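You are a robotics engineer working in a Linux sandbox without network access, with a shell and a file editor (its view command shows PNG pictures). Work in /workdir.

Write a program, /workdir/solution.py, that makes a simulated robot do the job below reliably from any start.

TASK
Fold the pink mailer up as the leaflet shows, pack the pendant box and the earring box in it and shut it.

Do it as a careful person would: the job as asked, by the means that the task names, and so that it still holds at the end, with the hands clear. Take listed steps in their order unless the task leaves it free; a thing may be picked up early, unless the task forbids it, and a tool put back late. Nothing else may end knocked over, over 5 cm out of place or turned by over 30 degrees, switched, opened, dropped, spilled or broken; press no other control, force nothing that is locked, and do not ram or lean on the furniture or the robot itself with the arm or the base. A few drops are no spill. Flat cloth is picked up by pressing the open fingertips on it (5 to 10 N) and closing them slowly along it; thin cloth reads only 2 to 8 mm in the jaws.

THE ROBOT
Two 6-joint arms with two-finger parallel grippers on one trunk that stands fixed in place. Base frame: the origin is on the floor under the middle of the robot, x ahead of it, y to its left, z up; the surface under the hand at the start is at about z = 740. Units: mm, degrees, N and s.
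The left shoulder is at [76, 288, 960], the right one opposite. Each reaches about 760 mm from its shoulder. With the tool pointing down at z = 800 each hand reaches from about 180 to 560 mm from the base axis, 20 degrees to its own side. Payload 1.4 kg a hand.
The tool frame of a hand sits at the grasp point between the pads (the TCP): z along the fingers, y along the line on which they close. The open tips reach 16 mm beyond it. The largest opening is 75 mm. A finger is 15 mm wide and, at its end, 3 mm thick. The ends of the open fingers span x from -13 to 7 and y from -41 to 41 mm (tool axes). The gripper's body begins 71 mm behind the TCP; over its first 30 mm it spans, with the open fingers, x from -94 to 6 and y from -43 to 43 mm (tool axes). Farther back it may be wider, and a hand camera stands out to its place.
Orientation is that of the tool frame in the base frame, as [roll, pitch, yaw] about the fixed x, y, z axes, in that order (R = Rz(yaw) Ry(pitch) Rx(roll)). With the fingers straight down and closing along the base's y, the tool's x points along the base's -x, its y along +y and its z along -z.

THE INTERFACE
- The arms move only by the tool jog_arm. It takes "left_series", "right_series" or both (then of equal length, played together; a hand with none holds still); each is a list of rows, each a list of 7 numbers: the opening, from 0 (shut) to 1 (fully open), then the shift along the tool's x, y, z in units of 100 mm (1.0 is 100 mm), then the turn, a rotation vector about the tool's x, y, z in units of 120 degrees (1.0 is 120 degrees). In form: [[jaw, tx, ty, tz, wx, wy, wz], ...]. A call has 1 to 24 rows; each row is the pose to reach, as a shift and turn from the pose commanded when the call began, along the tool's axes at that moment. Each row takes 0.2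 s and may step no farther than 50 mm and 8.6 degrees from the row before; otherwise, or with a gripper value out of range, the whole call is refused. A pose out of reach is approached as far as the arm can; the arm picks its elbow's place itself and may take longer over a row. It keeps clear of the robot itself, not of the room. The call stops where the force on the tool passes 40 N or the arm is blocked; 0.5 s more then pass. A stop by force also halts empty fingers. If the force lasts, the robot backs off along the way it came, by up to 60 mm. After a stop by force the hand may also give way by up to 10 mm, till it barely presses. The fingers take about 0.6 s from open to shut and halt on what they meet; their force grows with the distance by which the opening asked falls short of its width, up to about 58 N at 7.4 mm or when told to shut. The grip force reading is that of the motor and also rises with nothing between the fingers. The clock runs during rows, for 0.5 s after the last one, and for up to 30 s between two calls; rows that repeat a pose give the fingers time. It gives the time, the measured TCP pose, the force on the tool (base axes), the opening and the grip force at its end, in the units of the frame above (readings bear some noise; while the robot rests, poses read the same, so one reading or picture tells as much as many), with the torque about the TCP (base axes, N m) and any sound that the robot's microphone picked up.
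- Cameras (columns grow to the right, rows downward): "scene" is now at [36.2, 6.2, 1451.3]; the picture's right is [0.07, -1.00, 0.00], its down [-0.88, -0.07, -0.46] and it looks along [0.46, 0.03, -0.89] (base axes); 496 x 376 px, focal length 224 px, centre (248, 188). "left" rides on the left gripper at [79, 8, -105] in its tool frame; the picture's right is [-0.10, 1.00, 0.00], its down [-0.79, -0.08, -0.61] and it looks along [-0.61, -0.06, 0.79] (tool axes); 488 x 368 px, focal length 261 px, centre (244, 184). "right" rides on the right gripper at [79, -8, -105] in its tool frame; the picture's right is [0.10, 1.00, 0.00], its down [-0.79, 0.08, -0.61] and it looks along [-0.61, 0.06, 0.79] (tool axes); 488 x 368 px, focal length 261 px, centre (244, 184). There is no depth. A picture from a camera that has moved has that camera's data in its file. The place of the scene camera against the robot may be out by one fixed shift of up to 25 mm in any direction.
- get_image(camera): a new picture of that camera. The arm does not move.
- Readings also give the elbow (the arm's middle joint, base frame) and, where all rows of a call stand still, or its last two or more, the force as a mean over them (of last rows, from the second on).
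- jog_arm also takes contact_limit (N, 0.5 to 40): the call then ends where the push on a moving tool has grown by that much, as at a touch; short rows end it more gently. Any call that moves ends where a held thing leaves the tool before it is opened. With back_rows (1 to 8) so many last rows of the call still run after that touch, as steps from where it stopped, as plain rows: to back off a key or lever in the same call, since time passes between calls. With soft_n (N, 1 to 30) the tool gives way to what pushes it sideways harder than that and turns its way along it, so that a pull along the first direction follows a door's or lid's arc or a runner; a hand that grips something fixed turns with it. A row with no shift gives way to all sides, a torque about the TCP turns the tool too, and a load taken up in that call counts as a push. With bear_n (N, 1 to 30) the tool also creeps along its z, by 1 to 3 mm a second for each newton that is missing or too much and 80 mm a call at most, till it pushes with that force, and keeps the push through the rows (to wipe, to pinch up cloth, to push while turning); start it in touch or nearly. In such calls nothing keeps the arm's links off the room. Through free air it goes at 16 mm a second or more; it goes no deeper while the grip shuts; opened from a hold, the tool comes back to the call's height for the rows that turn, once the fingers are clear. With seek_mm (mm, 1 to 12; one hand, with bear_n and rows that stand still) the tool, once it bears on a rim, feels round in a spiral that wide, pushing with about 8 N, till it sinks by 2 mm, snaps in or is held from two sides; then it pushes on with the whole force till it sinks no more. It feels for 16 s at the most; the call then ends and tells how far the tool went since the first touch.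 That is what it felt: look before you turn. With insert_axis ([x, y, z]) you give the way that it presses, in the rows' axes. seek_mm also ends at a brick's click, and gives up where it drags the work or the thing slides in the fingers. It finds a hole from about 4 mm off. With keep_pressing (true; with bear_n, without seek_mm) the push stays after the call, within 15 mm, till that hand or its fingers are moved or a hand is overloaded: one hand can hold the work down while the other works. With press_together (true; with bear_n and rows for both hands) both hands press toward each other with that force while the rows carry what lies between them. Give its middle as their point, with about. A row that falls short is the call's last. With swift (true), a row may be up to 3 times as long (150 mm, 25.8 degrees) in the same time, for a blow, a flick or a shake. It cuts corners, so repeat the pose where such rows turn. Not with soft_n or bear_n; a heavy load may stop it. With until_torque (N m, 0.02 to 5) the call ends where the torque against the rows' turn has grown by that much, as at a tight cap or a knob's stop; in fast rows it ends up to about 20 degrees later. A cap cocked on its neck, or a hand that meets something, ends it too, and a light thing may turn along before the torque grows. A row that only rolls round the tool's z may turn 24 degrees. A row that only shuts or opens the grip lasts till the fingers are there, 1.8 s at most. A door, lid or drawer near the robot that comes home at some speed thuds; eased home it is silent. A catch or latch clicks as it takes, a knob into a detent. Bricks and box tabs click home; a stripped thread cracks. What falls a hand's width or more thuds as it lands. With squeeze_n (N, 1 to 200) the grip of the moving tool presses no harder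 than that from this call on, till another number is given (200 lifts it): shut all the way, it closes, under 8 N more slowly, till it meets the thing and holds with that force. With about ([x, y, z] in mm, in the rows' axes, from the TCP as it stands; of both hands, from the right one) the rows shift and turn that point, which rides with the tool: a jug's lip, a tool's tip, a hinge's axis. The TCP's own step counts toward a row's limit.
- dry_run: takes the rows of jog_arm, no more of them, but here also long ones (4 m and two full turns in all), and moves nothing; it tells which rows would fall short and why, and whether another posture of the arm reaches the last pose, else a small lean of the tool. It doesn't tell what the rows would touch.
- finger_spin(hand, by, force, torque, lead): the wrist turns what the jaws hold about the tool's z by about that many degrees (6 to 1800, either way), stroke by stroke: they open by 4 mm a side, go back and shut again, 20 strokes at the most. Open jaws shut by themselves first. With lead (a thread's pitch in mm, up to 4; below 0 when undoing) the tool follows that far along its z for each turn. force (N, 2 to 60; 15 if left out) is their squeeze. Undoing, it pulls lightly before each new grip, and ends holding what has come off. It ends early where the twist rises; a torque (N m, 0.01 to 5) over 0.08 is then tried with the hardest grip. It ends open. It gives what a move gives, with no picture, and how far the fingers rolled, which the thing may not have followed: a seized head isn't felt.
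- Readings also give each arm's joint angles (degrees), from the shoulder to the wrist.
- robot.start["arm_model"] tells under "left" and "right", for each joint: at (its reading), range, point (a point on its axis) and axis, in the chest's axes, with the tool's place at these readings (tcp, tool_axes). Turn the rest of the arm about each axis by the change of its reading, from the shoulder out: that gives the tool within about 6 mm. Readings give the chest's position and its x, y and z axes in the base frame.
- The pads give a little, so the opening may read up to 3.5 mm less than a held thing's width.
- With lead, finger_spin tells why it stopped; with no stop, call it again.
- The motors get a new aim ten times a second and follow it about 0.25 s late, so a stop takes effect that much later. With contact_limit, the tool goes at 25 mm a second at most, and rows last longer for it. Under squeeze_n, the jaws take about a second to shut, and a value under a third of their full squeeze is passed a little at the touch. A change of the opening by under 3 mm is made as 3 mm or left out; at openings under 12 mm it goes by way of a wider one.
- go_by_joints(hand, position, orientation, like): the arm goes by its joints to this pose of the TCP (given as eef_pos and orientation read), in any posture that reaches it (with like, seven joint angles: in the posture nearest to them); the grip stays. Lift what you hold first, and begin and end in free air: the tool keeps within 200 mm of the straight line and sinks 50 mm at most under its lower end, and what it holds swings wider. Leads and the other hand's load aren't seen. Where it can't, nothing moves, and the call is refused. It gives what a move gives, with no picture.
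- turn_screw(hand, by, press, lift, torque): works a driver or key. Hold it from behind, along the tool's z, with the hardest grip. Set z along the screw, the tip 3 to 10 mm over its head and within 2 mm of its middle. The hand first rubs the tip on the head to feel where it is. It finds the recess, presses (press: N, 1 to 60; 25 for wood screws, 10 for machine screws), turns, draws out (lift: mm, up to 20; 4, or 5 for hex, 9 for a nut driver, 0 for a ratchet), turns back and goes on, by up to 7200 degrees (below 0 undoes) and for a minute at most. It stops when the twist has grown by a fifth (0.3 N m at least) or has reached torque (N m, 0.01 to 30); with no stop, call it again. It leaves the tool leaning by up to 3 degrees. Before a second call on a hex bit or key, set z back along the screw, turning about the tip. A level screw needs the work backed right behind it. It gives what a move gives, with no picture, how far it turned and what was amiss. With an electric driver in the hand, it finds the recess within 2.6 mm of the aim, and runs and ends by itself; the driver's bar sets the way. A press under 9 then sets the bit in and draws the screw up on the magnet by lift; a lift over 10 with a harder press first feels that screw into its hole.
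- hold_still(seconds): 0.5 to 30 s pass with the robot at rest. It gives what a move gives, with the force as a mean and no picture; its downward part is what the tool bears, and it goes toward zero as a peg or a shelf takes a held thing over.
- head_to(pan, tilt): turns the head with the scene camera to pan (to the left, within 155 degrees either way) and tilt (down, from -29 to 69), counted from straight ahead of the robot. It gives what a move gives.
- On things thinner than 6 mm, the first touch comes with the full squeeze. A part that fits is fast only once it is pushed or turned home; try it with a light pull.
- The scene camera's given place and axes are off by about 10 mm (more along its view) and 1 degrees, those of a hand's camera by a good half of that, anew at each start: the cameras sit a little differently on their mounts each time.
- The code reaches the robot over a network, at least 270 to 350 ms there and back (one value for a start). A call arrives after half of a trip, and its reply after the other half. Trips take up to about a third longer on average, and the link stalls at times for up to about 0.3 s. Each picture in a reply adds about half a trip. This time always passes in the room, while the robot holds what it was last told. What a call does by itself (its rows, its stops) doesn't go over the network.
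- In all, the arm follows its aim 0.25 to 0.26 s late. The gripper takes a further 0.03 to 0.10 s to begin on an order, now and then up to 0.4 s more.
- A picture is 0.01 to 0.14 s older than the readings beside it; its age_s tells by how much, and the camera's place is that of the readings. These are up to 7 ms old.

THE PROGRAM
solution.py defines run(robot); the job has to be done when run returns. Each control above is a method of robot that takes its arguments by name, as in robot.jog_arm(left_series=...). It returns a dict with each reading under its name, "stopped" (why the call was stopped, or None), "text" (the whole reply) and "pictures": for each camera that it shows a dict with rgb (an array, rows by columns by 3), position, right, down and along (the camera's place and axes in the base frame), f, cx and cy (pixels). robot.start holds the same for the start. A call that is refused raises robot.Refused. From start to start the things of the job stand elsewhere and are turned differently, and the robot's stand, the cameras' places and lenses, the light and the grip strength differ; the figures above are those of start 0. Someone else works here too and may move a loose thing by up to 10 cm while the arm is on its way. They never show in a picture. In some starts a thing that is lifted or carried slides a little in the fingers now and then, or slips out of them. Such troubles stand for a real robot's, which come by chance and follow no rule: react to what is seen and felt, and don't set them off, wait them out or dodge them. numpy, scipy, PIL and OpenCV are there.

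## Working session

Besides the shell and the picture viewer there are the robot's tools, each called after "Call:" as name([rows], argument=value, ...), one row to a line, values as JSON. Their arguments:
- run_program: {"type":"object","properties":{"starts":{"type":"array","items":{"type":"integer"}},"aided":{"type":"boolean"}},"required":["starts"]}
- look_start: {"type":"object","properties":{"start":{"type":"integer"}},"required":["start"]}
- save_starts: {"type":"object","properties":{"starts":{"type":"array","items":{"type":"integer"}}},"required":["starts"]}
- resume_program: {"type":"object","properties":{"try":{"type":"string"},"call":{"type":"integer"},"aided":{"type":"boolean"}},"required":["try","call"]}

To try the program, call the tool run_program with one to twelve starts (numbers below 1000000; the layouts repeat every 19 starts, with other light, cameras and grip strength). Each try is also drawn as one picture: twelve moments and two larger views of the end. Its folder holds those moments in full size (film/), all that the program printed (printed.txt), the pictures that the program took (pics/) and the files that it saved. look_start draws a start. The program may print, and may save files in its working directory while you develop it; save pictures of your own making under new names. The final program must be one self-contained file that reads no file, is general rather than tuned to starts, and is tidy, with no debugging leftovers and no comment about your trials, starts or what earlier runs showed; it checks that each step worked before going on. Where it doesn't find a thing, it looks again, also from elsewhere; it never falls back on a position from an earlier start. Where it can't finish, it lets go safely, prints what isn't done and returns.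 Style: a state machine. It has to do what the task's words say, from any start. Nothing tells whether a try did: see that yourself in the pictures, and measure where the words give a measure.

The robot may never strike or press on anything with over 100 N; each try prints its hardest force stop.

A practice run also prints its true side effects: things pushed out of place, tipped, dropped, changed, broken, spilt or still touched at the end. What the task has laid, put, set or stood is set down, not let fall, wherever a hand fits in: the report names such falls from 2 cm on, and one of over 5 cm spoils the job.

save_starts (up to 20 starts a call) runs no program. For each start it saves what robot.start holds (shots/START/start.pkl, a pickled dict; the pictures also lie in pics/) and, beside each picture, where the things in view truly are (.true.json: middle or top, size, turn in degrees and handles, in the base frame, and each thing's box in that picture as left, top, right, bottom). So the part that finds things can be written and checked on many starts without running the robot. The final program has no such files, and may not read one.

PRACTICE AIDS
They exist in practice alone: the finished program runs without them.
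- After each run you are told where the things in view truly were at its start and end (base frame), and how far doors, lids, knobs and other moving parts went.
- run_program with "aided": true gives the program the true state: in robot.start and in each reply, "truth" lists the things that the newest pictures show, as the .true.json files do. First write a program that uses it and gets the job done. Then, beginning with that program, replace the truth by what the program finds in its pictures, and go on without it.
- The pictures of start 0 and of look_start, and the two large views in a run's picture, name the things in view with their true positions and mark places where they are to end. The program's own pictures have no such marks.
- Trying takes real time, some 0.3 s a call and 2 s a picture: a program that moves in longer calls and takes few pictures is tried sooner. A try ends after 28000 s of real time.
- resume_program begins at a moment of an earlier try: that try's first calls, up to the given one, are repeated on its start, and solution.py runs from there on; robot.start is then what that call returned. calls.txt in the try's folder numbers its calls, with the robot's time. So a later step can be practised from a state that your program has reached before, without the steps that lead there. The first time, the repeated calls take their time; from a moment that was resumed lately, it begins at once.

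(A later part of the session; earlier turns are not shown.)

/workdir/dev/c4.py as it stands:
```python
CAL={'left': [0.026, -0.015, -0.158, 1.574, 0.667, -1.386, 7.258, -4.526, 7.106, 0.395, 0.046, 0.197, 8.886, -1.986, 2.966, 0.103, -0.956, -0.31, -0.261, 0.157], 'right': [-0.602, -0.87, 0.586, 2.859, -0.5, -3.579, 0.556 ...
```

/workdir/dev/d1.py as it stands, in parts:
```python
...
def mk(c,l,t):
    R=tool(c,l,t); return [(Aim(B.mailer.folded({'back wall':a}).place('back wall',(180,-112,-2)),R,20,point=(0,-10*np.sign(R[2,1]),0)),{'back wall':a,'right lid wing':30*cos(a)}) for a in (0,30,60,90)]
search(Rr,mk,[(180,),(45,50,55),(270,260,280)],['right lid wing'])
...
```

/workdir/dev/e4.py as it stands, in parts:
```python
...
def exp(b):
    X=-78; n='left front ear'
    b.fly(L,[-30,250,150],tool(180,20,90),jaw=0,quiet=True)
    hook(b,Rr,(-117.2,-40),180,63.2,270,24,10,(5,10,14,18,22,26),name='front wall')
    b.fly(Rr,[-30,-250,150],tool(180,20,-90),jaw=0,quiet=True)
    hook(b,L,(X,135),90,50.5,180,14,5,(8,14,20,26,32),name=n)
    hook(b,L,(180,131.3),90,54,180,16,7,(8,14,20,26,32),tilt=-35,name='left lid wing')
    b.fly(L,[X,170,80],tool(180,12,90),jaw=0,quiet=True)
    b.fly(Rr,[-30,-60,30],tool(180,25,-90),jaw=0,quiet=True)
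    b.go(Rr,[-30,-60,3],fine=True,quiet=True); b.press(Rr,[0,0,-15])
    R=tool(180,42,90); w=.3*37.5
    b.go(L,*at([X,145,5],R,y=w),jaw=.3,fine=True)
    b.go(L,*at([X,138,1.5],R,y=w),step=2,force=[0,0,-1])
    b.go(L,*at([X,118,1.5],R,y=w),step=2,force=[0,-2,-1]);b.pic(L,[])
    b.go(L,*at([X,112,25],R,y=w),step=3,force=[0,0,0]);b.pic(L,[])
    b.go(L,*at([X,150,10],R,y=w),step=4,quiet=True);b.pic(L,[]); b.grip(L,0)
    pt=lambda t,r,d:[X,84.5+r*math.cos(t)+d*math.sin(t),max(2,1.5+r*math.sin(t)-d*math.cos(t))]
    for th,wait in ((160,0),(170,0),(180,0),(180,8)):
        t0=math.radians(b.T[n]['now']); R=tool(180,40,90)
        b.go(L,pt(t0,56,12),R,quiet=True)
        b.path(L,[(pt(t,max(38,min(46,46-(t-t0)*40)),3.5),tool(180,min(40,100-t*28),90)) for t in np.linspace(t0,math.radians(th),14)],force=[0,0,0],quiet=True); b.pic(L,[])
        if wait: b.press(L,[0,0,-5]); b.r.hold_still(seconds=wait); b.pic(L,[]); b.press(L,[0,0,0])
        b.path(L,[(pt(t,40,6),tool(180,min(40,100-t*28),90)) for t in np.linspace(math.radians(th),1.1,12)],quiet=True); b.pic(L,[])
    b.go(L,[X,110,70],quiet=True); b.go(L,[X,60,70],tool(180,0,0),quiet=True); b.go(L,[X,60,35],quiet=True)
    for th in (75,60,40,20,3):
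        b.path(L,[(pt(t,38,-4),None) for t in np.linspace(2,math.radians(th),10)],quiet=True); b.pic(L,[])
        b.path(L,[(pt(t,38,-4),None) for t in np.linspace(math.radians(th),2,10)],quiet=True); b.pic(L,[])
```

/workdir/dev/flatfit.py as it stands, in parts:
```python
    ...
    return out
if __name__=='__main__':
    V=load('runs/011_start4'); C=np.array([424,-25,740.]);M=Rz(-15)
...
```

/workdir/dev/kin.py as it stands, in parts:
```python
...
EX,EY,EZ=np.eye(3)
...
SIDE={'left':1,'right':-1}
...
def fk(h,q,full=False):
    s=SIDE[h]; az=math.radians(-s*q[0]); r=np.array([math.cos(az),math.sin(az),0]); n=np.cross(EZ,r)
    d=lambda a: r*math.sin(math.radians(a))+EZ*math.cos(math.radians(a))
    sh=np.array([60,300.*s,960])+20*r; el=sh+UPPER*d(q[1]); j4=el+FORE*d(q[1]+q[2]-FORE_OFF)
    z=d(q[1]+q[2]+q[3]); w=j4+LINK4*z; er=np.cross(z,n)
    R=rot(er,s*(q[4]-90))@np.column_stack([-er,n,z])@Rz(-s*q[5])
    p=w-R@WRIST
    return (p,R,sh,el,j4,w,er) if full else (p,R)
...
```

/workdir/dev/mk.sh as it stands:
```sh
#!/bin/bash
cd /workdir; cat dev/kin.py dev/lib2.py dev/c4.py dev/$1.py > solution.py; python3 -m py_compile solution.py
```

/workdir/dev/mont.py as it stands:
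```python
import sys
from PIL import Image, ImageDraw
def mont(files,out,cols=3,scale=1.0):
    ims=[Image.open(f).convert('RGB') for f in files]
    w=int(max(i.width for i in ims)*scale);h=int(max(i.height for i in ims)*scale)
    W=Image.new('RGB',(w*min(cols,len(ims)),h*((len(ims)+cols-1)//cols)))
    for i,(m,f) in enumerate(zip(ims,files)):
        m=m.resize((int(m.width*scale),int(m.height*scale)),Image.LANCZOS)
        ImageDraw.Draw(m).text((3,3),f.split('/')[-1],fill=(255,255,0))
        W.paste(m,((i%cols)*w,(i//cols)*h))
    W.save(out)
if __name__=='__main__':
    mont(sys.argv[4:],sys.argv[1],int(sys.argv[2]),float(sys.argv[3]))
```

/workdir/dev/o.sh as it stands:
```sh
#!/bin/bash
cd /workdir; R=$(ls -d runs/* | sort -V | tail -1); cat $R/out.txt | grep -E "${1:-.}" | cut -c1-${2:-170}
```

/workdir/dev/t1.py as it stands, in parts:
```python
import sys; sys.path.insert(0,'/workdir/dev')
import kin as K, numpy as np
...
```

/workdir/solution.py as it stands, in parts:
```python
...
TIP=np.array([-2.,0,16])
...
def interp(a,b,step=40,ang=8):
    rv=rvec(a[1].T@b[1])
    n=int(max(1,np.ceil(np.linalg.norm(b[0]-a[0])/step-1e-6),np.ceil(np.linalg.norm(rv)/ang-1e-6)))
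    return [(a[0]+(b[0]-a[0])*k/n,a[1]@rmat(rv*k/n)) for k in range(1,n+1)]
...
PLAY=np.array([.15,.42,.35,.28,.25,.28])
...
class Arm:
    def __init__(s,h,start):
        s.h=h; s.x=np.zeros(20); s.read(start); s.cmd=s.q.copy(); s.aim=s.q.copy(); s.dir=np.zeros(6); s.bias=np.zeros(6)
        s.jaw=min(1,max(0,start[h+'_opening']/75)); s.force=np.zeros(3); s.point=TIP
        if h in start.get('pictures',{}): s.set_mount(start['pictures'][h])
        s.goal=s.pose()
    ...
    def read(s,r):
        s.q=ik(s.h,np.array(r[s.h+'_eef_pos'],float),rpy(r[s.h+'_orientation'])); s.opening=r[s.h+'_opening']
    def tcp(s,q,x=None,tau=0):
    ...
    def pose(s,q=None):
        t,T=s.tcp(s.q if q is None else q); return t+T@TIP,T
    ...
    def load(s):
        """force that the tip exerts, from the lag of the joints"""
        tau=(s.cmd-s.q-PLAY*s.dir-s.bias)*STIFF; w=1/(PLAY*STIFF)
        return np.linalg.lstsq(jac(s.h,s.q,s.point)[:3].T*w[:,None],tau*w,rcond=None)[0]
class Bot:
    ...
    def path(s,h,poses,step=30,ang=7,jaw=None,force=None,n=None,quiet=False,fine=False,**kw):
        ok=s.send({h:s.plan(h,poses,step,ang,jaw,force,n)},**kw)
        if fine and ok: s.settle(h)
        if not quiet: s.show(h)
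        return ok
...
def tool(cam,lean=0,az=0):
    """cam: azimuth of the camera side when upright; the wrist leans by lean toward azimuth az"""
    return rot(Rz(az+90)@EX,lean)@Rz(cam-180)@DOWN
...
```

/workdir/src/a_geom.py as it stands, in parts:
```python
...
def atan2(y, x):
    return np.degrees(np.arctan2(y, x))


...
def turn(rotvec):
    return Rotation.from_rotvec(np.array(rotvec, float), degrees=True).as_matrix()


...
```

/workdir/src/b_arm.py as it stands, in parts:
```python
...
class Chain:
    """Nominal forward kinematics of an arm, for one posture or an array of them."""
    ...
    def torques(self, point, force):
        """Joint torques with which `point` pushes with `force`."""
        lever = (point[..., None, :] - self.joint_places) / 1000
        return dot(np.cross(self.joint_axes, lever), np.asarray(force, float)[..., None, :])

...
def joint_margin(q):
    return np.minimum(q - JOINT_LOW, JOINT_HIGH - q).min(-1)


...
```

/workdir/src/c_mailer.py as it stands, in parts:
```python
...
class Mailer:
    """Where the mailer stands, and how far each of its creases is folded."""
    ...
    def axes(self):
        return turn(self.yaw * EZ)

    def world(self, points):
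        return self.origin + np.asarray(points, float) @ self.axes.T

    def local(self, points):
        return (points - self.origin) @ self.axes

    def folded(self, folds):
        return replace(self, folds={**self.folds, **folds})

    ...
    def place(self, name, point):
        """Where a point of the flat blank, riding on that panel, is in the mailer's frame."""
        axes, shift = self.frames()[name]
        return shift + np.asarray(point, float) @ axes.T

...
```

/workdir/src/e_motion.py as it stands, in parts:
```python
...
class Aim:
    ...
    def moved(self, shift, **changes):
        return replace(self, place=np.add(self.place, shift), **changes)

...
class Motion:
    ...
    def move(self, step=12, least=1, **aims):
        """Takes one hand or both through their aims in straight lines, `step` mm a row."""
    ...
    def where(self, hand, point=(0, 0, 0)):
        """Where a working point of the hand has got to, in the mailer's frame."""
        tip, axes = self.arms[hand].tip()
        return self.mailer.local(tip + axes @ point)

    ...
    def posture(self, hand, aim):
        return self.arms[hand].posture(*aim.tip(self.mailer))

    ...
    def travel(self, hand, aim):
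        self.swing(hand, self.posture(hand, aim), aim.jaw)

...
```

View /workdir/v/a.png

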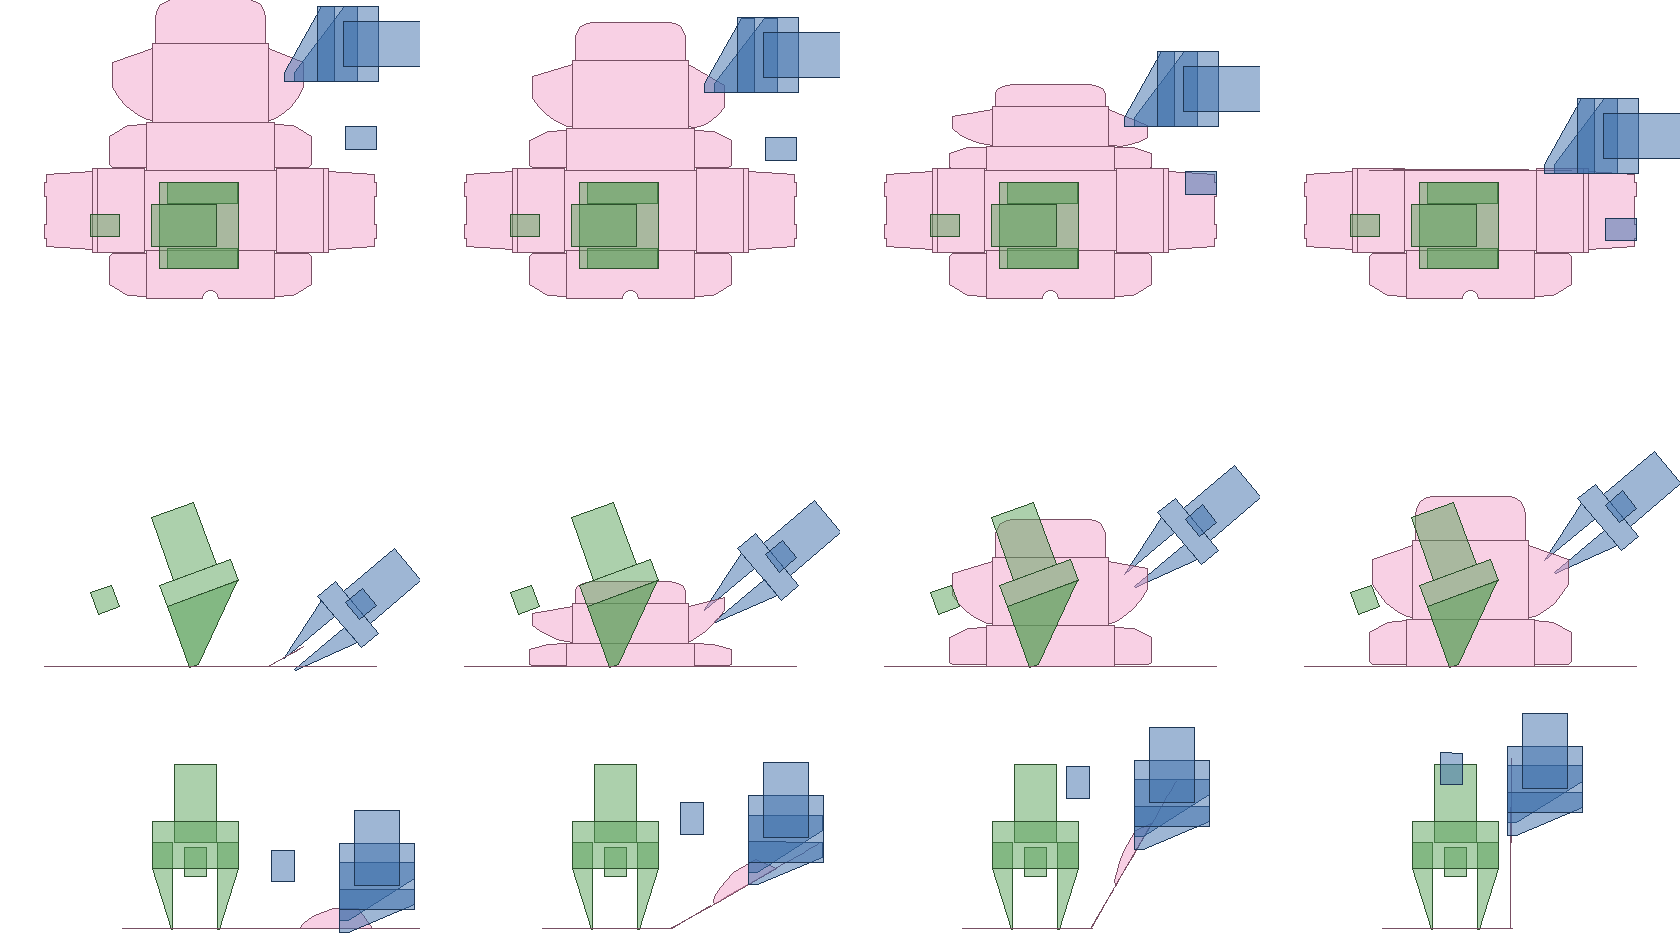

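```bash
cd /workdir && cat > dev/harness.py <<'E'
import pickle, base64, builtins, time, traceback
np.set_printoptions(precision=1, suppress=True, linewidth=200)
_out = None
def print(*a):
    global _out
    _out = _out or open('out.txt', 'w')
    _out.write(' '.join(' '.join(str(x) for x in a).replace('[ ', '[').split()) + '\n'); _out.flush()
def short(n): return ''.join(w[0] for w in n.replace('lid wing', 'wing').replace('lid','Lid').split())
class Proxy:
    def __init__(s, robot, calls): s.r, s.n, s.start, s.Refused, s.last, s.log, s.job, s.truth = robot, calls, robot.start, robot.Refused, robot.start, [], None, robot.start.get('truth')
    def __getattr__(s, name):
        def call(**k):
            r = getattr(s.r, name)(**k); s.n += 1
            if name == 'get_image':
                s.truth = r.get('truth'); p = dict(r['pictures'][k['camera']]); p['rgb'] = cv2.imencode('.png', p['rgb'])[1]
                s.log.append((s.n, k['camera'], p, {h: (a.q, a.opening, a.errors) for h, a in s.job.arms.items()}, s.truth, s.job.mailer and (s.job.mailer.x, s.job.mailer.y, s.job.mailer.yaw, dict(s.job.mailer.folds))))
            elif name != 'dry_run':
                s.last = r
                tx = [l for l in r['text'].split('\n') if l.split(':')[0] not in r and not l.startswith('stops so') and 'allow a turn' not in l and l.strip()]
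                if tx or r['stopped'] or r.get('sound'): print('  TEXT', s.n, r['stopped'], r.get('sound'), tx)
            return r
        return call
def true_mailer(truth, old):
    T = {t['name'].replace('pink mailer ', ''): t for t in truth}
    m = (old or Mailer(400, 100, 0)).folded({k: t['now'] for k, t in T.items() if 'now' in t})
    A, Bw = [], []
    MID = {'front wall': (-85.4, 0), 'back wall': (85.6, 0), 'lid': (169.6, 0), 'tuck flap': (251.5, 0)}
    for h, s in SIDE.items(): MID.update({h + ' front ear': (-84.1, s * 108.7), h + ' back ear': (84.1, s * 108.7), h + ' outer wall': (0, s * 119.8), h + ' wall top': (0, s * 154.7), h + ' inner wall': (0, s * 189.1)})
    for k, t in T.items():
        if k == 'pink mailer': A += [np.zeros(3)]; Bw += [t['centre']]
        elif k in MID and all(n in T or n == 'base' for n in (PANELS[k].parent, PANELS[PANELS[k].parent].parent or 'base')): A += [m.place(k, (*MID[k], 1.5))]; Bw += [t['centre']]
    if len(A) < 3: return m, T
    A, Bw = np.array(A)[:, :2], np.array(Bw)[:, :2]; a, b = A - A.mean(0), Bw - Bw.mean(0)
    yaw = atan2((a[:, 0] * b[:, 1] - a[:, 1] * b[:, 0]).sum(), (a * b).sum()); c = Bw.mean(0) - turn(yaw * EZ)[:2, :2] @ A.mean(0)
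    return replace(m, x=c[0], y=c[1], yaw=yaw), T
def brief(m): return f'{m.x:.1f} {m.y:.1f} {m.yaw:.1f} ' + ' '.join(f'{short(k)}={v:.0f}' for k, v in m.folds.items() if abs(v) > 1.5)
class Dev:
    def peek(s, *cams, keep=True, tag=''):
        truth = []
        for c in cams or ('scene',): s.robot.get_image(camera=c); truth += s.robot.truth or []
        if not truth: return
        m, s.T = true_mailer(truth, s.mailer); p = s.T.get('pink mailer', {})
        print(f'#{s.robot.n} {tag} true', brief(m), f"tilt {p.get('tilt')} z {p['centre'][2]}" if p.get('tilt') else '')
        if not keep: s.mailer = m
        return m
    def show(s, *hands):
        for h in hands:
            a = s.arms[h]; M = s.mailer.axes; c = Chain(h, a.q); tau = (a.command - a.q - PLAY * a.drift - a.trim) * STIFFNESS; w = 1 / (PLAY * STIFFNESS)
            J = np.array([c.torques(c.tcp + c.axes @ TIP, e) for e in np.eye(3)]).T
            print(f'   {s.robot.n}', h[0], 'at', s.where(h), 'err', (a.tip()[0] - a.tip(a.target)[0]) @ M, 'load', np.linalg.lstsq(J * w[:, None], tau * w, rcond=None)[0] @ M, 'op', a.opening)
    def mark(s, name):
        d = {k: v for k, v in s.__dict__.items() if k not in ('robot', 'arms', 'mailer')}
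        d['_arms'] = {h: a.__dict__ for h, a in s.arms.items()}; d['_mailer'] = s.mailer and s.mailer.__dict__; d['_n'] = s.robot.n
        pickle.dump(d, open(f'mark_{name}.pkl', 'wb')); print(f'== mark {name} call {s.robot.n} t={s.robot.last["time"]:.0f}')
def launch(robot, cls, body):
    d = pickle.loads(base64.b64decode(STATE)) if STATE else None
    p = Proxy(robot, d['_n'] if d else 0)
    if d:
        job = cls.__new__(cls); job.robot = p; job.arms = {}
        for h, v in d.pop('_arms').items(): job.arms[h] = Arm.__new__(Arm); job.arms[h].__dict__.update(v)
        m = d.pop('_mailer'); job.mailer = m and Mailer(**m); job.__dict__.update(d)
    else: job = cls(p)
    p.job = job
    try: body(job)
    except Exception:
        print(traceback.format_exc()[-900:]); builtins.print('FAILED', traceback.format_exc()[-300:])
    finally: pickle.dump(p.log, open('log.pkl', 'wb'))
E
cat > dev/mk.py <<'E'
"""mk.py experiment [run mark]: builds solution.py; with a mark, for resuming."""
import sys,glob,base64,pickle,os
os.chdir('/workdir')
src=''.join(open(f).read() for f in sorted(glob.glob('src/[a-y]_*.py'))); state=''; mark=''
if len(sys.argv)>2:
    run=glob.glob(f'runs/{int(sys.argv[2]):03d}_*')[0]; mark=sys.argv[3]; b=open(f'{run}/mark_{mark}.pkl','rb').read(); state=base64.b64encode(b).decode(); print('resume',os.path.basename(run),'call',pickle.loads(b)['_n'])
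open('solution.py','w').write(src+f'STATE={state!r}\nMARK={mark!r}\n'+open('dev/c4.py').read()+open('dev/harness.py').read()+open(f'dev/{sys.argv[1]}.py').read())
E
cat > dev/fake.py <<'E'
import sys,pickle,json,os,runpy,types,numpy as np
sys.path.insert(0,'/workdir/dev')
from kin import *
class Fake:
    class Refused(Exception): pass
    def __init__(s,n):
        s.start=pickle.load(open(f'/workdir/shots/{n}/start.pkl','rb')); s.truth=[]
        for c in ('scene','left','right'): s.truth+=json.load(open(f'/workdir/shots/{n}/pics/000_{c}.true.json'))['things']
        s.start['truth']=s.truth; s.t=0; s.n=0; s.op={h:75 for h in SIDE}; s.P={}
    def reply(s,job):
        r=dict(s.start,time=s.t,stopped=None,text='')
        for h,a in job.arms.items():
            p,R=fk(h,a.target); r[h+'_eef_pos']=list(p); r[h+'_orientation']=list(Rot.from_matrix(R).as_euler('xyz',degrees=True)); r[h+'_opening']=max(a.jaw,getattr(job,'fake_hold',0))
        return r
    def jog_arm(s,**k):
        s.n+=1; s.t+=max(len(v) for n,v in k.items() if 'series' in n)*.2+.8
        return s.reply(sys._getframe(1).f_locals['s'].job)
    def hold_still(s,seconds): s.t+=seconds; return s.reply(sys._getframe(1).f_locals['s'].job)
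    def get_image(s,camera): return dict(pictures=s.start['pictures'],truth=s.truth if s.n==0 and not s.resumed else None)
if __name__=='__main__':
    os.chdir('/tmp'); f=Fake(int(sys.argv[1]) if len(sys.argv)>1 else 4); m=types.ModuleType('sol'); sys.modules['sol']=m
    exec(compile(open('/workdir/solution.py').read(),'solution.py','exec'),m.__dict__); f.resumed=bool(m.STATE); m.FAKE=True; m.run(f); print('fake end',f.n,'calls',round(f.t),'s')
E
cat > dev/x1.py <<'E'
L, Rr = 'left', 'right'
FAKE = False
class X(Motion, Dev):
    def see(s, expect={}, pose=None, cams=('scene',), tag=''):
        s.mailer = s.mailer.folded(expect)
        if pose: s.mailer = replace(s.mailer, x=pose[0], y=pose[1], yaw=pose[2])
        s.peek(*cams, keep=False, tag=tag)
    def clamp(s, x, y, N):
        aims = {}
        for h, k in SIDE.items():
            for tilt in range(0, 45, 5):
                a = Aim(vec(x, k * (y + 1.5), 0), turn(-tilt * EY) @ tool(180, 11, 90 * k), point=(7.5 * min(1, tilt / 10), 0, 0))
                if joint_margin(s.posture(h, a)) > 20: break
            aims[h] = a; s.travel(h, a.moved((0, k * 10, 30)))
        s.move(step=6, **{h: [aims[h].moved((0, k * 10, 0), force=(0, 0, -3))] for h, k in SIDE.items()}); s.show(L, Rr)
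        s.move(step=3, least=4, **{h: [replace(aims[h], force=(0, -k * 1.5, -3)), replace(aims[h], force=(0, -k * (N + 1), -2))] for h, k in SIDE.items()}); s.show(L, Rr)
        return {h: replace(aims[h], force=(0, -k * N, 0)) for h, k in SIDE.items()}
    def unclamp(s, aims):
        s.move(step=8, least=2, **{h: [replace(aims[h], force=(0, 0, 0)), aims[h].moved((0, k * 14, 6), force=(0, 0, 0)), aims[h].moved((0, k * 20, 50), force=(0, 0, 0))] for h, k in SIDE.items()})
    def carry(s, pose):
        aims = {h: a.moved(6 * EZ) for h, a in s.clamp(0, WALL_END, 4).items()}
        s.move(step=3, **{h: [a] for h, a in aims.items()})
        m0 = s.mailer; path = {h: [] for h in SIDE}
        for t in np.linspace(0, 1, 7)[1:]:
            m = Mailer(*(np.array([m0.x, m0.y, m0.yaw]) * (1 - t) + np.array(pose) * t)); Q = m0.axes.T @ m.axes
            for h, a in aims.items(): path[h].append(replace(a, place=m0.local(m.world(a.place)), axes=Q @ a.axes, force=Q @ a.force))
        s.move(step=8, **path); s.mailer = replace(m, folds=m0.folds); s.show(L, Rr); s.peek()
        return aims
    def buckle(s, aims, hinge, length, angle, N):
        arc = lambda t, h: replace(aims[h], place=vec(aims[h].place[0], SIDE[h] * (hinge + length * cos(t) + 2), max(length * sin(t), aims[h].place[2])), force=(0, -SIDE[h] * np.interp(t, [0, angle], N), np.interp(t, [0, 13], [0, 1])))
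        for a, b in ((0, angle / 2), (angle / 2, angle)):
            s.move(step=3, **{h: [arc(t, h) for t in np.linspace(a, b, 4)[1:]] for h in SIDE}); s.show(L, Rr); s.peek()
        s.unclamp({h: replace(arc(angle * .4, h), force=(0, 0, 0)) for h in SIDE})
def body(s):
    if not MARK:
        for h in SIDE: s.arms[h].errors = np.array(CAL[h]); s.arms[h].errors[14] -= 1.2 * SIDE[h]
        s.peek('scene', keep=False)
        s.unclamp(s.carry((300, 240, 0))); s.see(); s.mark('p1')
    aims = s.clamp(176, 131.3, 7); s.buckle(aims, WING_HINGE, 54, 32, (7, 4)); s.see({'left lid wing': 14, 'right lid wing': 14}); s.mark('wings')
def run(robot): launch(robot, X, body)
E
python3 dev/mk.py x1 && python3 dev/fake.py && tail -5 /tmp/out.txt
```

```text
fake end 15 calls 43 s
16 l at [175.9 131.1 14.9] err [0. -0. -0.] load [0. -6.2 1.3] op 0.0
16 r at [182.9 -131.2 17.4] err [-0. -0. -0.] load [0.1 6.3 1.1] op 0.0
18 l at [175.9 125. 28.6] err [0. 0. 0.] load [0. -4.5 1.2] op 0.0
18 r at [182.9 -125.1 31.1] err [-0. -0. 0.] load [0.1 4.6 1.1] op 0.0
== mark wings call 21 t=43
```

Call:
run_program(starts=[4], aided=true)

```text
start 4: the program ran to its end; ended at 47 s after 21 calls; force stops 0; side effects: none; picture: runs/022_start4/film.png
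truly, at the start (base frame, mm): pink mailer middle [424.0, -25.0, 741.0], turned -105.0 degrees; pendant box middle [517.0, -282.0, 757.0], turned -56.0 degrees; pink mailer inside top [428.0, -26.0, 743.0], turned -105.0 degrees; earring box middle [430.0, -341.0, 757.0], turned -56.0 degrees; pink mailer left inner wall middle [472.0, 158.0, 741.0], turned to 0.0 degrees (shut 90.0, open 0.0); pink mailer left front ear middle [370.0, 101.0, 741.0], turned to -0.0 degrees (shut 90.0, open 0.0); pink mailer left wall top middle [463.0, 125.0, 741.0], turned to 0.0 degrees (shut 90.0, open 0.0); pink mailer left outer wall middle [454.0, 91.0, 741.0], turned to -0.0 degrees (shut 90.0, open 0.0); order board middle [476.0, -310.0, 744.0], turned -56.0 degrees; pink mailer right inner wall middle [376.0, -208.0, 741.0], turned to 0.0 degrees (shut 90.0, open 0.0); pink mailer right wall top middle [384.0, -175.0, 741.0], turned to 0.0 degrees (shut 90.0, open 0.0); pink mailer front wall middle [341.0, -3.0, 741.0], turned to 0.0 degrees (shut 90.0, open 0.0)
truly, at the end (base frame, mm): pink mailer middle [351.0, 129.0, 742.0], turned -92.0 degrees; pink mailer inside top [355.0, 129.0, 743.0], turned -92.0 degrees; pink mailer left lid wing middle [524.0, 224.0, 742.0], turned to 1.2 degrees (shut 90.0, open 0.0); pink mailer right lid wing middle [518.0, 24.0, 742.0], turned to 1.2 degrees (shut 90.0, open 0.0); pink mailer right back ear middle [432.0, 18.0, 742.0], turned to 0.0 degrees (shut 90.0, open 0.0); pink mailer left back ear middle [438.0, 235.0, 742.0], turned to -0.0 degrees (shut 90.0, open 0.0); pink mailer lid middle [520.0, 124.0, 742.0], turned to 0.1 degrees (shut 90.0, open 0.0); pink mailer right wall top middle [346.0, -26.0, 742.0],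 turned to 1.0 degrees (shut 90.0, open 0.0); pink mailer left wall top middle [356.0, 284.0, 742.0], turned to 0.8 degrees (shut 90.0, open 0.0); pink mailer right inner wall middle [345.0, -60.0, 743.0], turned to 1.1 degrees (shut 90.0, open 0.0); pink mailer right outer wall middle [347.0, 9.0, 742.0], turned to 0.1 degrees (shut 90.0, open 0.0); pink mailer left inner wall middle [357.0, 318.0, 742.0], turned to 0.8 degrees (shut 90.0, open 0.0); pink mailer left outer wall middle [355.0, 249.0, 742.0], turned to -0.0 degrees (shut 90.0, open 0.0); pink mailer tuck flap middle [601.0, 121.0, 742.0], turned to -0.0 degrees (shut 90.0, open 0.0); pink mailer back wall middle [437.0, 126.0, 742.0], turned to -0.1 degrees (shut 90.0, open 0.0); pink mailer right front ear middle [264.0, 23.0, 742.0], turned to 0.6 degrees (shut 90.0, open 0.0)
truly, parts that move: pink mailer left inner wall turns from 90 (shut) to 0 (open) degrees: 0 at the start, 0 to 1 on the way, 0.8 at the end; pink mailer left front ear turns from 90 (shut) to 0 (open) degrees: -0 at the start, -0 to -0 on the way, 0 at the end; pink mailer left wall top turns from 90 (shut) to 0 (open) degrees: 0 at the start, 0 to 1.2 on the way, 0.8 at the end; pink mailer left outer wall turns from 90 (shut) to 0 (open) degrees: -0 at the start, -0 to 2.1 on the way, -0 at the end; pink mailer right inner wall turns from 90 (shut) to 0 (open) degrees: 0 at the start, 0 to 1.3 on the way, 1.1 at the end; pink mailer right wall top turns from 90 (shut) to 0 (open) degrees: 0 at the start, 0 to 1.4 on the way, 1 at the end; pink mailer front wall turns from 90 (shut) to 0 (open) degrees: 0 at the start, 0 to 0 on the way, 0 at the end; pink mailer left back ear turns from 90 (shut) to 0 (open) degrees: 0 at the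 start, 0 to 0 on the way, -0 at the end
```

```bash
cd /workdir; dev/o.sh . 190 | head -40
```

```text
#1 true 423.8 -24.9 -14.7
4 l at [-2.6 230.8 -0.2] err [-2.5 0.1 -0.2] load [0.2 -0. -2.9] op 0.0
4 r at [ -4.7 -232. -0.1] err [-4.6 -1.3 -0.1] load [0.5 0.1 -2.8] op 0.0
5 l at [-1.3 220.5 1.1] err [-1.2 -0.2 1.1] load [-0.2 -5.5 -2.4] op 0.0
5 r at [ 0.2 -214.6 0.9] err [0.3 6.1 0.9] load [0.4 4.3 -0.6] op 0.0
8 l at [-10.8 192.6 8.9] err [-10.8 -28. 2.9] load [0.2 0.1 0.3] op 0.0
8 r at [ 8.2 -190. 17.5] err [8.3 30.8 11.5] load [0. -0.2 0.8] op 0.0
#9 true 344.8 133.8 -3.3
#11 true 344.8 133.8 -3.4
== mark p1 call 11 t=27
14 l at [172.5 142.2 -0. ] err [-3.4 -0.6 -0. ] load [0.6 -0. -3.5] op 0.0
14 r at [177.3 -148.5 1.4] err [-6. -5.6 0.1] load [0.6 0.8 -3.7] op 0.0
15 l at [171.9 133.1 1.4] err [-4. 0.3 1.4] load [0.3 -9.1 -2.6] op 0.0
15 r at [178. -122.2 3.4] err [-5.2 10.6 2.2] load [0.6 7.7 -0.7] op 0.0
16 l at [176.8 131.8 16.8] err [0.9 0.7 1.9] load [0.1 -6.4 0.2] op 0.0
16 r at [185.2 -124.8 22.9] err [1.9 6.4 6.8] load [0.2 5.8 0.3] op 0.0
#17 true 350.9 132.0 -1.7 lw=4 rw=7 tilt 2 z 746.0
18 l at [178. 129.6 33.7] err [2.1 4.6 5.1] load [-0.1 -5.3 -1. ] op 0.0
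18 r at [186.2 -127.1 32.7] err [2.9 -2. 2.8] load [-0.5 4.7 0.9] op 0.0
#19 true 352.5 130.0 -1.8 lw=6 rw=7 tilt 5 z 751.0
#21 true 350.9 129.0 -1.8
== mark wings call 21 t=46
```

```bash
cd /workdir; ls runs/022_start4/film; cat runs/022_start4/calls.txt | head -9 | tr '\n' ';'; python3 dev/mont.py v/a.png 3 1.2 $(ls runs/022_start4/film/*.png | sed -n 3,8p)
```

```text
00_0s.png
01_0s.png
02_7s.png
03_13s.png
04_19s.png
05_24s.png
06_34s.png
07_40s.png
08_41s.png
09_43s.png
10_47s.png
11_47s.png
1 0.2 s get_image;2 3.4 s jog_arm;3 7.3 s jog_arm;4 9.3 s jog_arm;5 11.8 s jog_arm;6 13.2 s jog_arm;7 18.9 s jog_arm;8 23.3 s jog_arm;9 23.7 s get_image;
```

View /workdir/v/a.png

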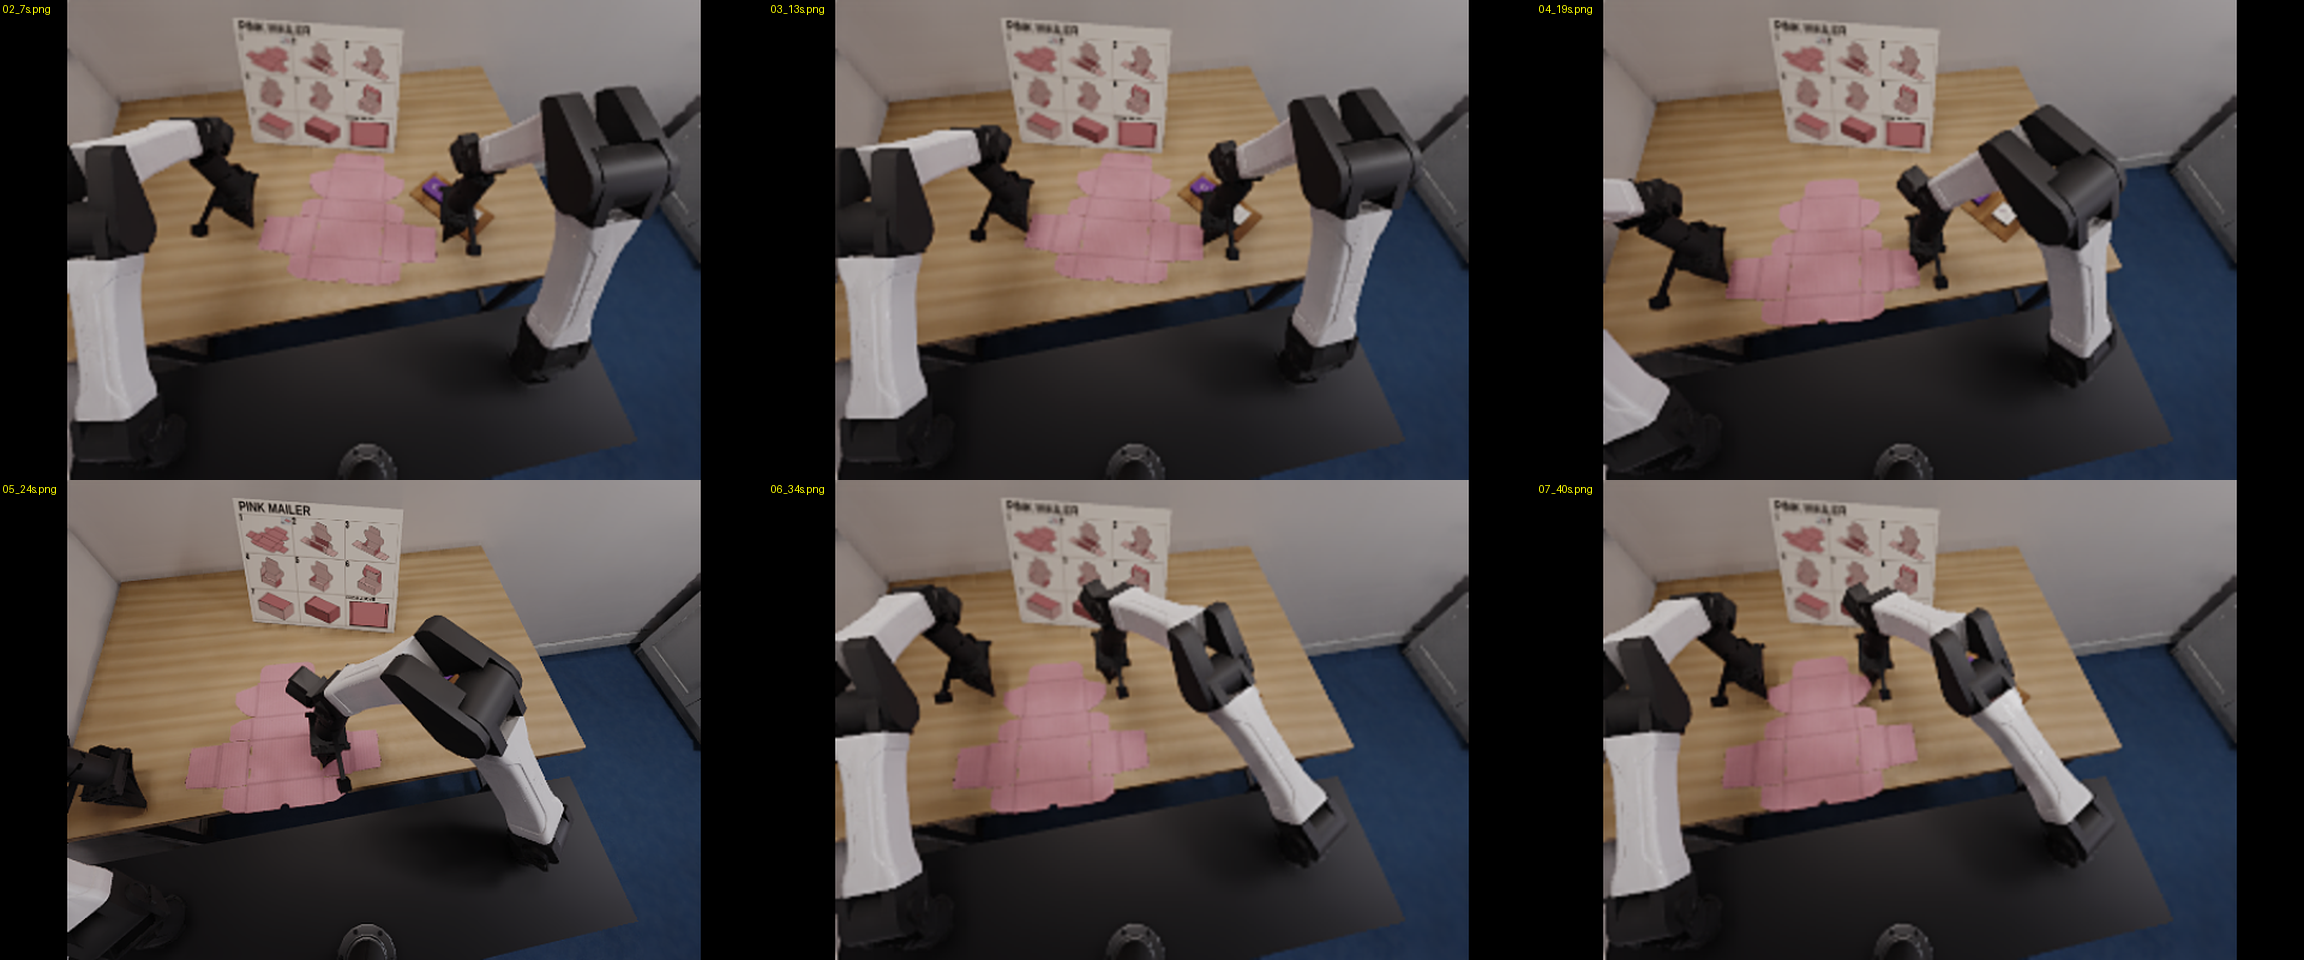

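```bash
cd /workdir; python3 - <<'E'
s=open('dev/x1.py').read()
s=s.replace("""        aims = {h: a.moved(6 * EZ) for h, a in s.clamp(0, WALL_END, 4).items()}
        s.move(step=3, **{h: [a] for h, a in aims.items()})
""","""        aims = {h: replace(a, force=np.add(a.force, (0, 0, -4))) for h, a in s.clamp(0, WALL_END, 3).items()}
""").replace("force=(0, -k * (N + 1), -2))","force=(0, -k * (N + 1), -4))")
s=s.replace("s.clamp(176, 131.3, 7); s.buckle(aims, WING_HINGE, 54, 32, (7, 4))","s.clamp(176, 131.3, 9); s.buckle(aims, WING_HINGE, 54, 32, (10, 5))")
s=s.replace("def run(robot)","""    s.unclamp(s.carry((410, 240, 0))); s.see()
    aims = s.clamp(0, WALL_END, 4); s.buckle(aims, 154, 66, 45, (4.5, 2.5)); s.see()
    aims = s.clamp(-80, 135, 7); s.buckle(aims, EAR_HINGE, 50.3, 32, (7.5, 3.5)); s.see()
def run(robot)""")
open('dev/x1.py','w').write(s)
E
python3 dev/mk.py x1 && python3 dev/fake.py
```

```text
fake end 34 calls 90 s
```

Call:
run_program(starts=[4], aided=true)

```text
start 4: the program ran to its end; ended at 54 s after 23 calls; force stops 0; side effects: none; picture: runs/023_start4/film.png
truly, at the start (base frame, mm): pink mailer middle [424.0, -25.0, 741.0], turned -105.0 degrees; pendant box middle [517.0, -282.0, 757.0], turned -56.0 degrees; pink mailer inside top [428.0, -26.0, 743.0], turned -105.0 degrees; earring box middle [430.0, -341.0, 757.0], turned -56.0 degrees; pink mailer left inner wall middle [472.0, 158.0, 741.0], turned to 0.0 degrees (shut 90.0, open 0.0); pink mailer left front ear middle [370.0, 101.0, 741.0], turned to -0.0 degrees (shut 90.0, open 0.0); pink mailer left wall top middle [463.0, 125.0, 741.0], turned to 0.0 degrees (shut 90.0, open 0.0); pink mailer left outer wall middle [454.0, 91.0, 741.0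], turned to -0.0 degrees (shut 90.0, open 0.0); order board middle [476.0, -310.0, 744.0], turned -56.0 degrees; pink mailer right inner wall middle [376.0, -208.0, 741.0], turned to 0.0 degrees (shut 90.0, open 0.0); pink mailer right wall top middle [384.0, -175.0, 741.0], turned to 0.0 degrees (shut 90.0, open 0.0); pink mailer front wall middle [341.0, -3.0, 741.0], turned to 0.0 degrees (shut 90.0, open 0.0)
truly, at the end (base frame, mm): pink mailer middle [299.0, 206.0, 742.0], turned -100.0 degrees; pink mailer inside top [303.0, 205.0, 743.0], turned -100.0 degrees; pink mailer left inner wall middle [334.0, 392.0, 742.0], turned to -0.0 degrees (shut 90.0, open 0.0); pink mailer right inner wall middle [265.0, 20.0, 742.0], turned to -0.0 degrees (shut 90.0, open 0.0); pink mailer left wall top middle [328.0, 358.0, 742.0], turned to -0.0 degrees (shut 90.0, open 0.0); pink mailer right wall top middle [271.0, 54.0, 742.0], turned to 0.0 degrees (shut 90.0, open 0.0); pink mailer left outer wall middle [321.0, 324.0, 742.0], turned to 0.0 degrees (shut 90.0, open 0.0); pink mailer right outer wall middle [278.0, 88.0, 742.0], turned to 0.0 degrees (shut 90.0, open 0.0); pink mailer left front ear middle [236.0, 328.0, 742.0], turned to 0.0 degrees (shut 90.0, open 0.0); pink mailer left back ear middle [402.0, 298.0, 742.0], turned to 0.0 degrees (shut 90.0, open 0.0); pink mailer right front ear middle [197.0, 114.0, 742.0], turned to 0.0 degrees (shut 90.0, open 0.0); pink mailer right back ear middle [362.0, 84.0, 742.0], turned to 0.1 degrees (shut 90.0, open 0.0); pink mailer left lid wing middle [484.0, 274.0, 742.0], turned to 0.0 degrees (shut 90.0, open 0.0); pink mailer right lid wing middle [448.0, 77.0, 742.0], turned to 0.0 degrees (shut 90.0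, open 0.0); pink mailer front wall middle [216.0, 221.0, 742.0], turned to 0.0 degrees (shut 90.0, open 0.0); pink mailer back wall middle [384.0, 190.0, 742.0], turned to -0.0 degrees (shut 90.0, open 0.0)
truly, parts that move: pink mailer left inner wall turns from 90 (shut) to 0 (open) degrees: 0 at the start, 0 to 0 on the way, -0 at the end; pink mailer left front ear turns from 90 (shut) to 0 (open) degrees: -0 at the start, -0 to -0 on the way, 0 at the end; pink mailer left wall top turns from 90 (shut) to 0 (open) degrees: 0 at the start, 0 to 0 on the way, -0 at the end; pink mailer left outer wall turns from 90 (shut) to 0 (open) degrees: -0 at the start, -0 to -0 on the way, 0 at the end; pink mailer right inner wall turns from 90 (shut) to 0 (open) degrees: 0 at the start, 0 to 0 on the way, -0 at the end; pink mailer right wall top turns from 90 (shut) to 0 (open) degrees: 0 at the start, 0 to 0 on the way, 0 at the end; pink mailer front wall turns from 90 (shut) to 0 (open) degrees: 0 at the start, 0 to 0 on the way, 0 at the end; pink mailer left back ear turns from 90 (shut) to 0 (open) degrees: 0 at the start, 0 to 0 on the way, 0 at the end
FAILED self.take(self.robot.jog_arm(**arguments, **options))
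    ~~~~~~~~~^^^^^^^^^^^^^^^^^^^^^^^^^^^^^^^^^^^^^^^^^^^^
  File "solution.py", line 450, in take
    raise Trouble(f"an arm stopped: {reply['stopped'] or 'it fell short of its aim'}")
<run_path>.Trouble: an arm stopped: it fell short of its aim
```

```bash
cd /workdir; dev/o.sh . 190 | head -70
```

```text
#1 true 423.8 -24.9 -14.7
4 l at [-2.8 230.6 -0.1] err [-2.7 -0.1 -0.1] load [0.1 0. -2.8] op 0.0
4 r at [ -3.9 -231.5 -0.2] err [-3.8 -0.8 -0.2] load [0.3 -0.1 -2.3] op 0.0
5 l at [-2. 216.7 0.2] err [-1.9 -4. 0.2] load [-0.1 -3.8 -3.7] op 0.0
5 r at [ -1.4 -219.9 0.4] err [-1.4 0.8 0.4] load [0.5 4.5 -4.1] op 0.0
7 l at [ 5.8 205.6 0.9] err [ 5.8 -15. 0.9] load [-1.5 -0.5 -3.5] op 0.0
7 r at [ 10.8 -234.6 0.3] err [10.9 -13.8 0.3] load [-1.7 6.7 -6.7] op 0.0
#8 true 316.1 223.9 1.0
#10 true 309.1 229.9 -0.4
== mark p1 call 10 t=25
13 l at [173.4 142.4 0.4] err [-2.5 -0.4 0.4] load [0. 0. -2.8] op 0.0
13 r at [176. -150.9 2.4] err [-6.9 -8. -0.1] load [1.3 1.5 -4.8] op 0.0
14 l at [166.3 75. 2.4] err [-9.6 -57.7 2.4] load [-0.6 -1.2 -2.1] op 0.0
14 r at [167.1 -67.6 14.9] err [-15.9 65.3 12.4] load [-0.2 0.3 0.1] op 0.0
15 l at [169.8 80.2 24.6] err [-6.1 -50.9 9.7] load [0. 0.4 -0.1] op 0.0
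15 r at [180.9 -62.7 55.9] err [-2.1 68.6 38.6] load [-0.4 -0.9 0.9] op 0.0
#16 true 299.3 206.1 -10.5
17 l at [173.6 89.2 35.6] err [-2.4 -35.8 7. ] load [0.2 0.5 0. ] op 0.0
17 r at [181. -77.2 56.2] err [-2. 47.9 25.1] load [-0.6 -1.4 1.2] op 0.0
#18 true 299.3 206.1 -10.5
#20 true 299.3 206.1 -10.5
== mark wings call 20 t=45
1, in carry aims = {h: replace(a, force=np.add(a.force, (0, 0, -4))) for h, a in s.clamp(0, WALL_END, 3).items()} ~~~~~~~^^^^^^^^^^^^^^^^ File "solution.py", line 655, in clamp s.move(step=6
```

```bash
cd /workdir; dev/o.sh TEXT 600;  python3 dev/mont.py v/a.png 3 1 $(ls runs/023_start4/film/*.png | sed -n '6,11p')
```

```text
(no output)
```

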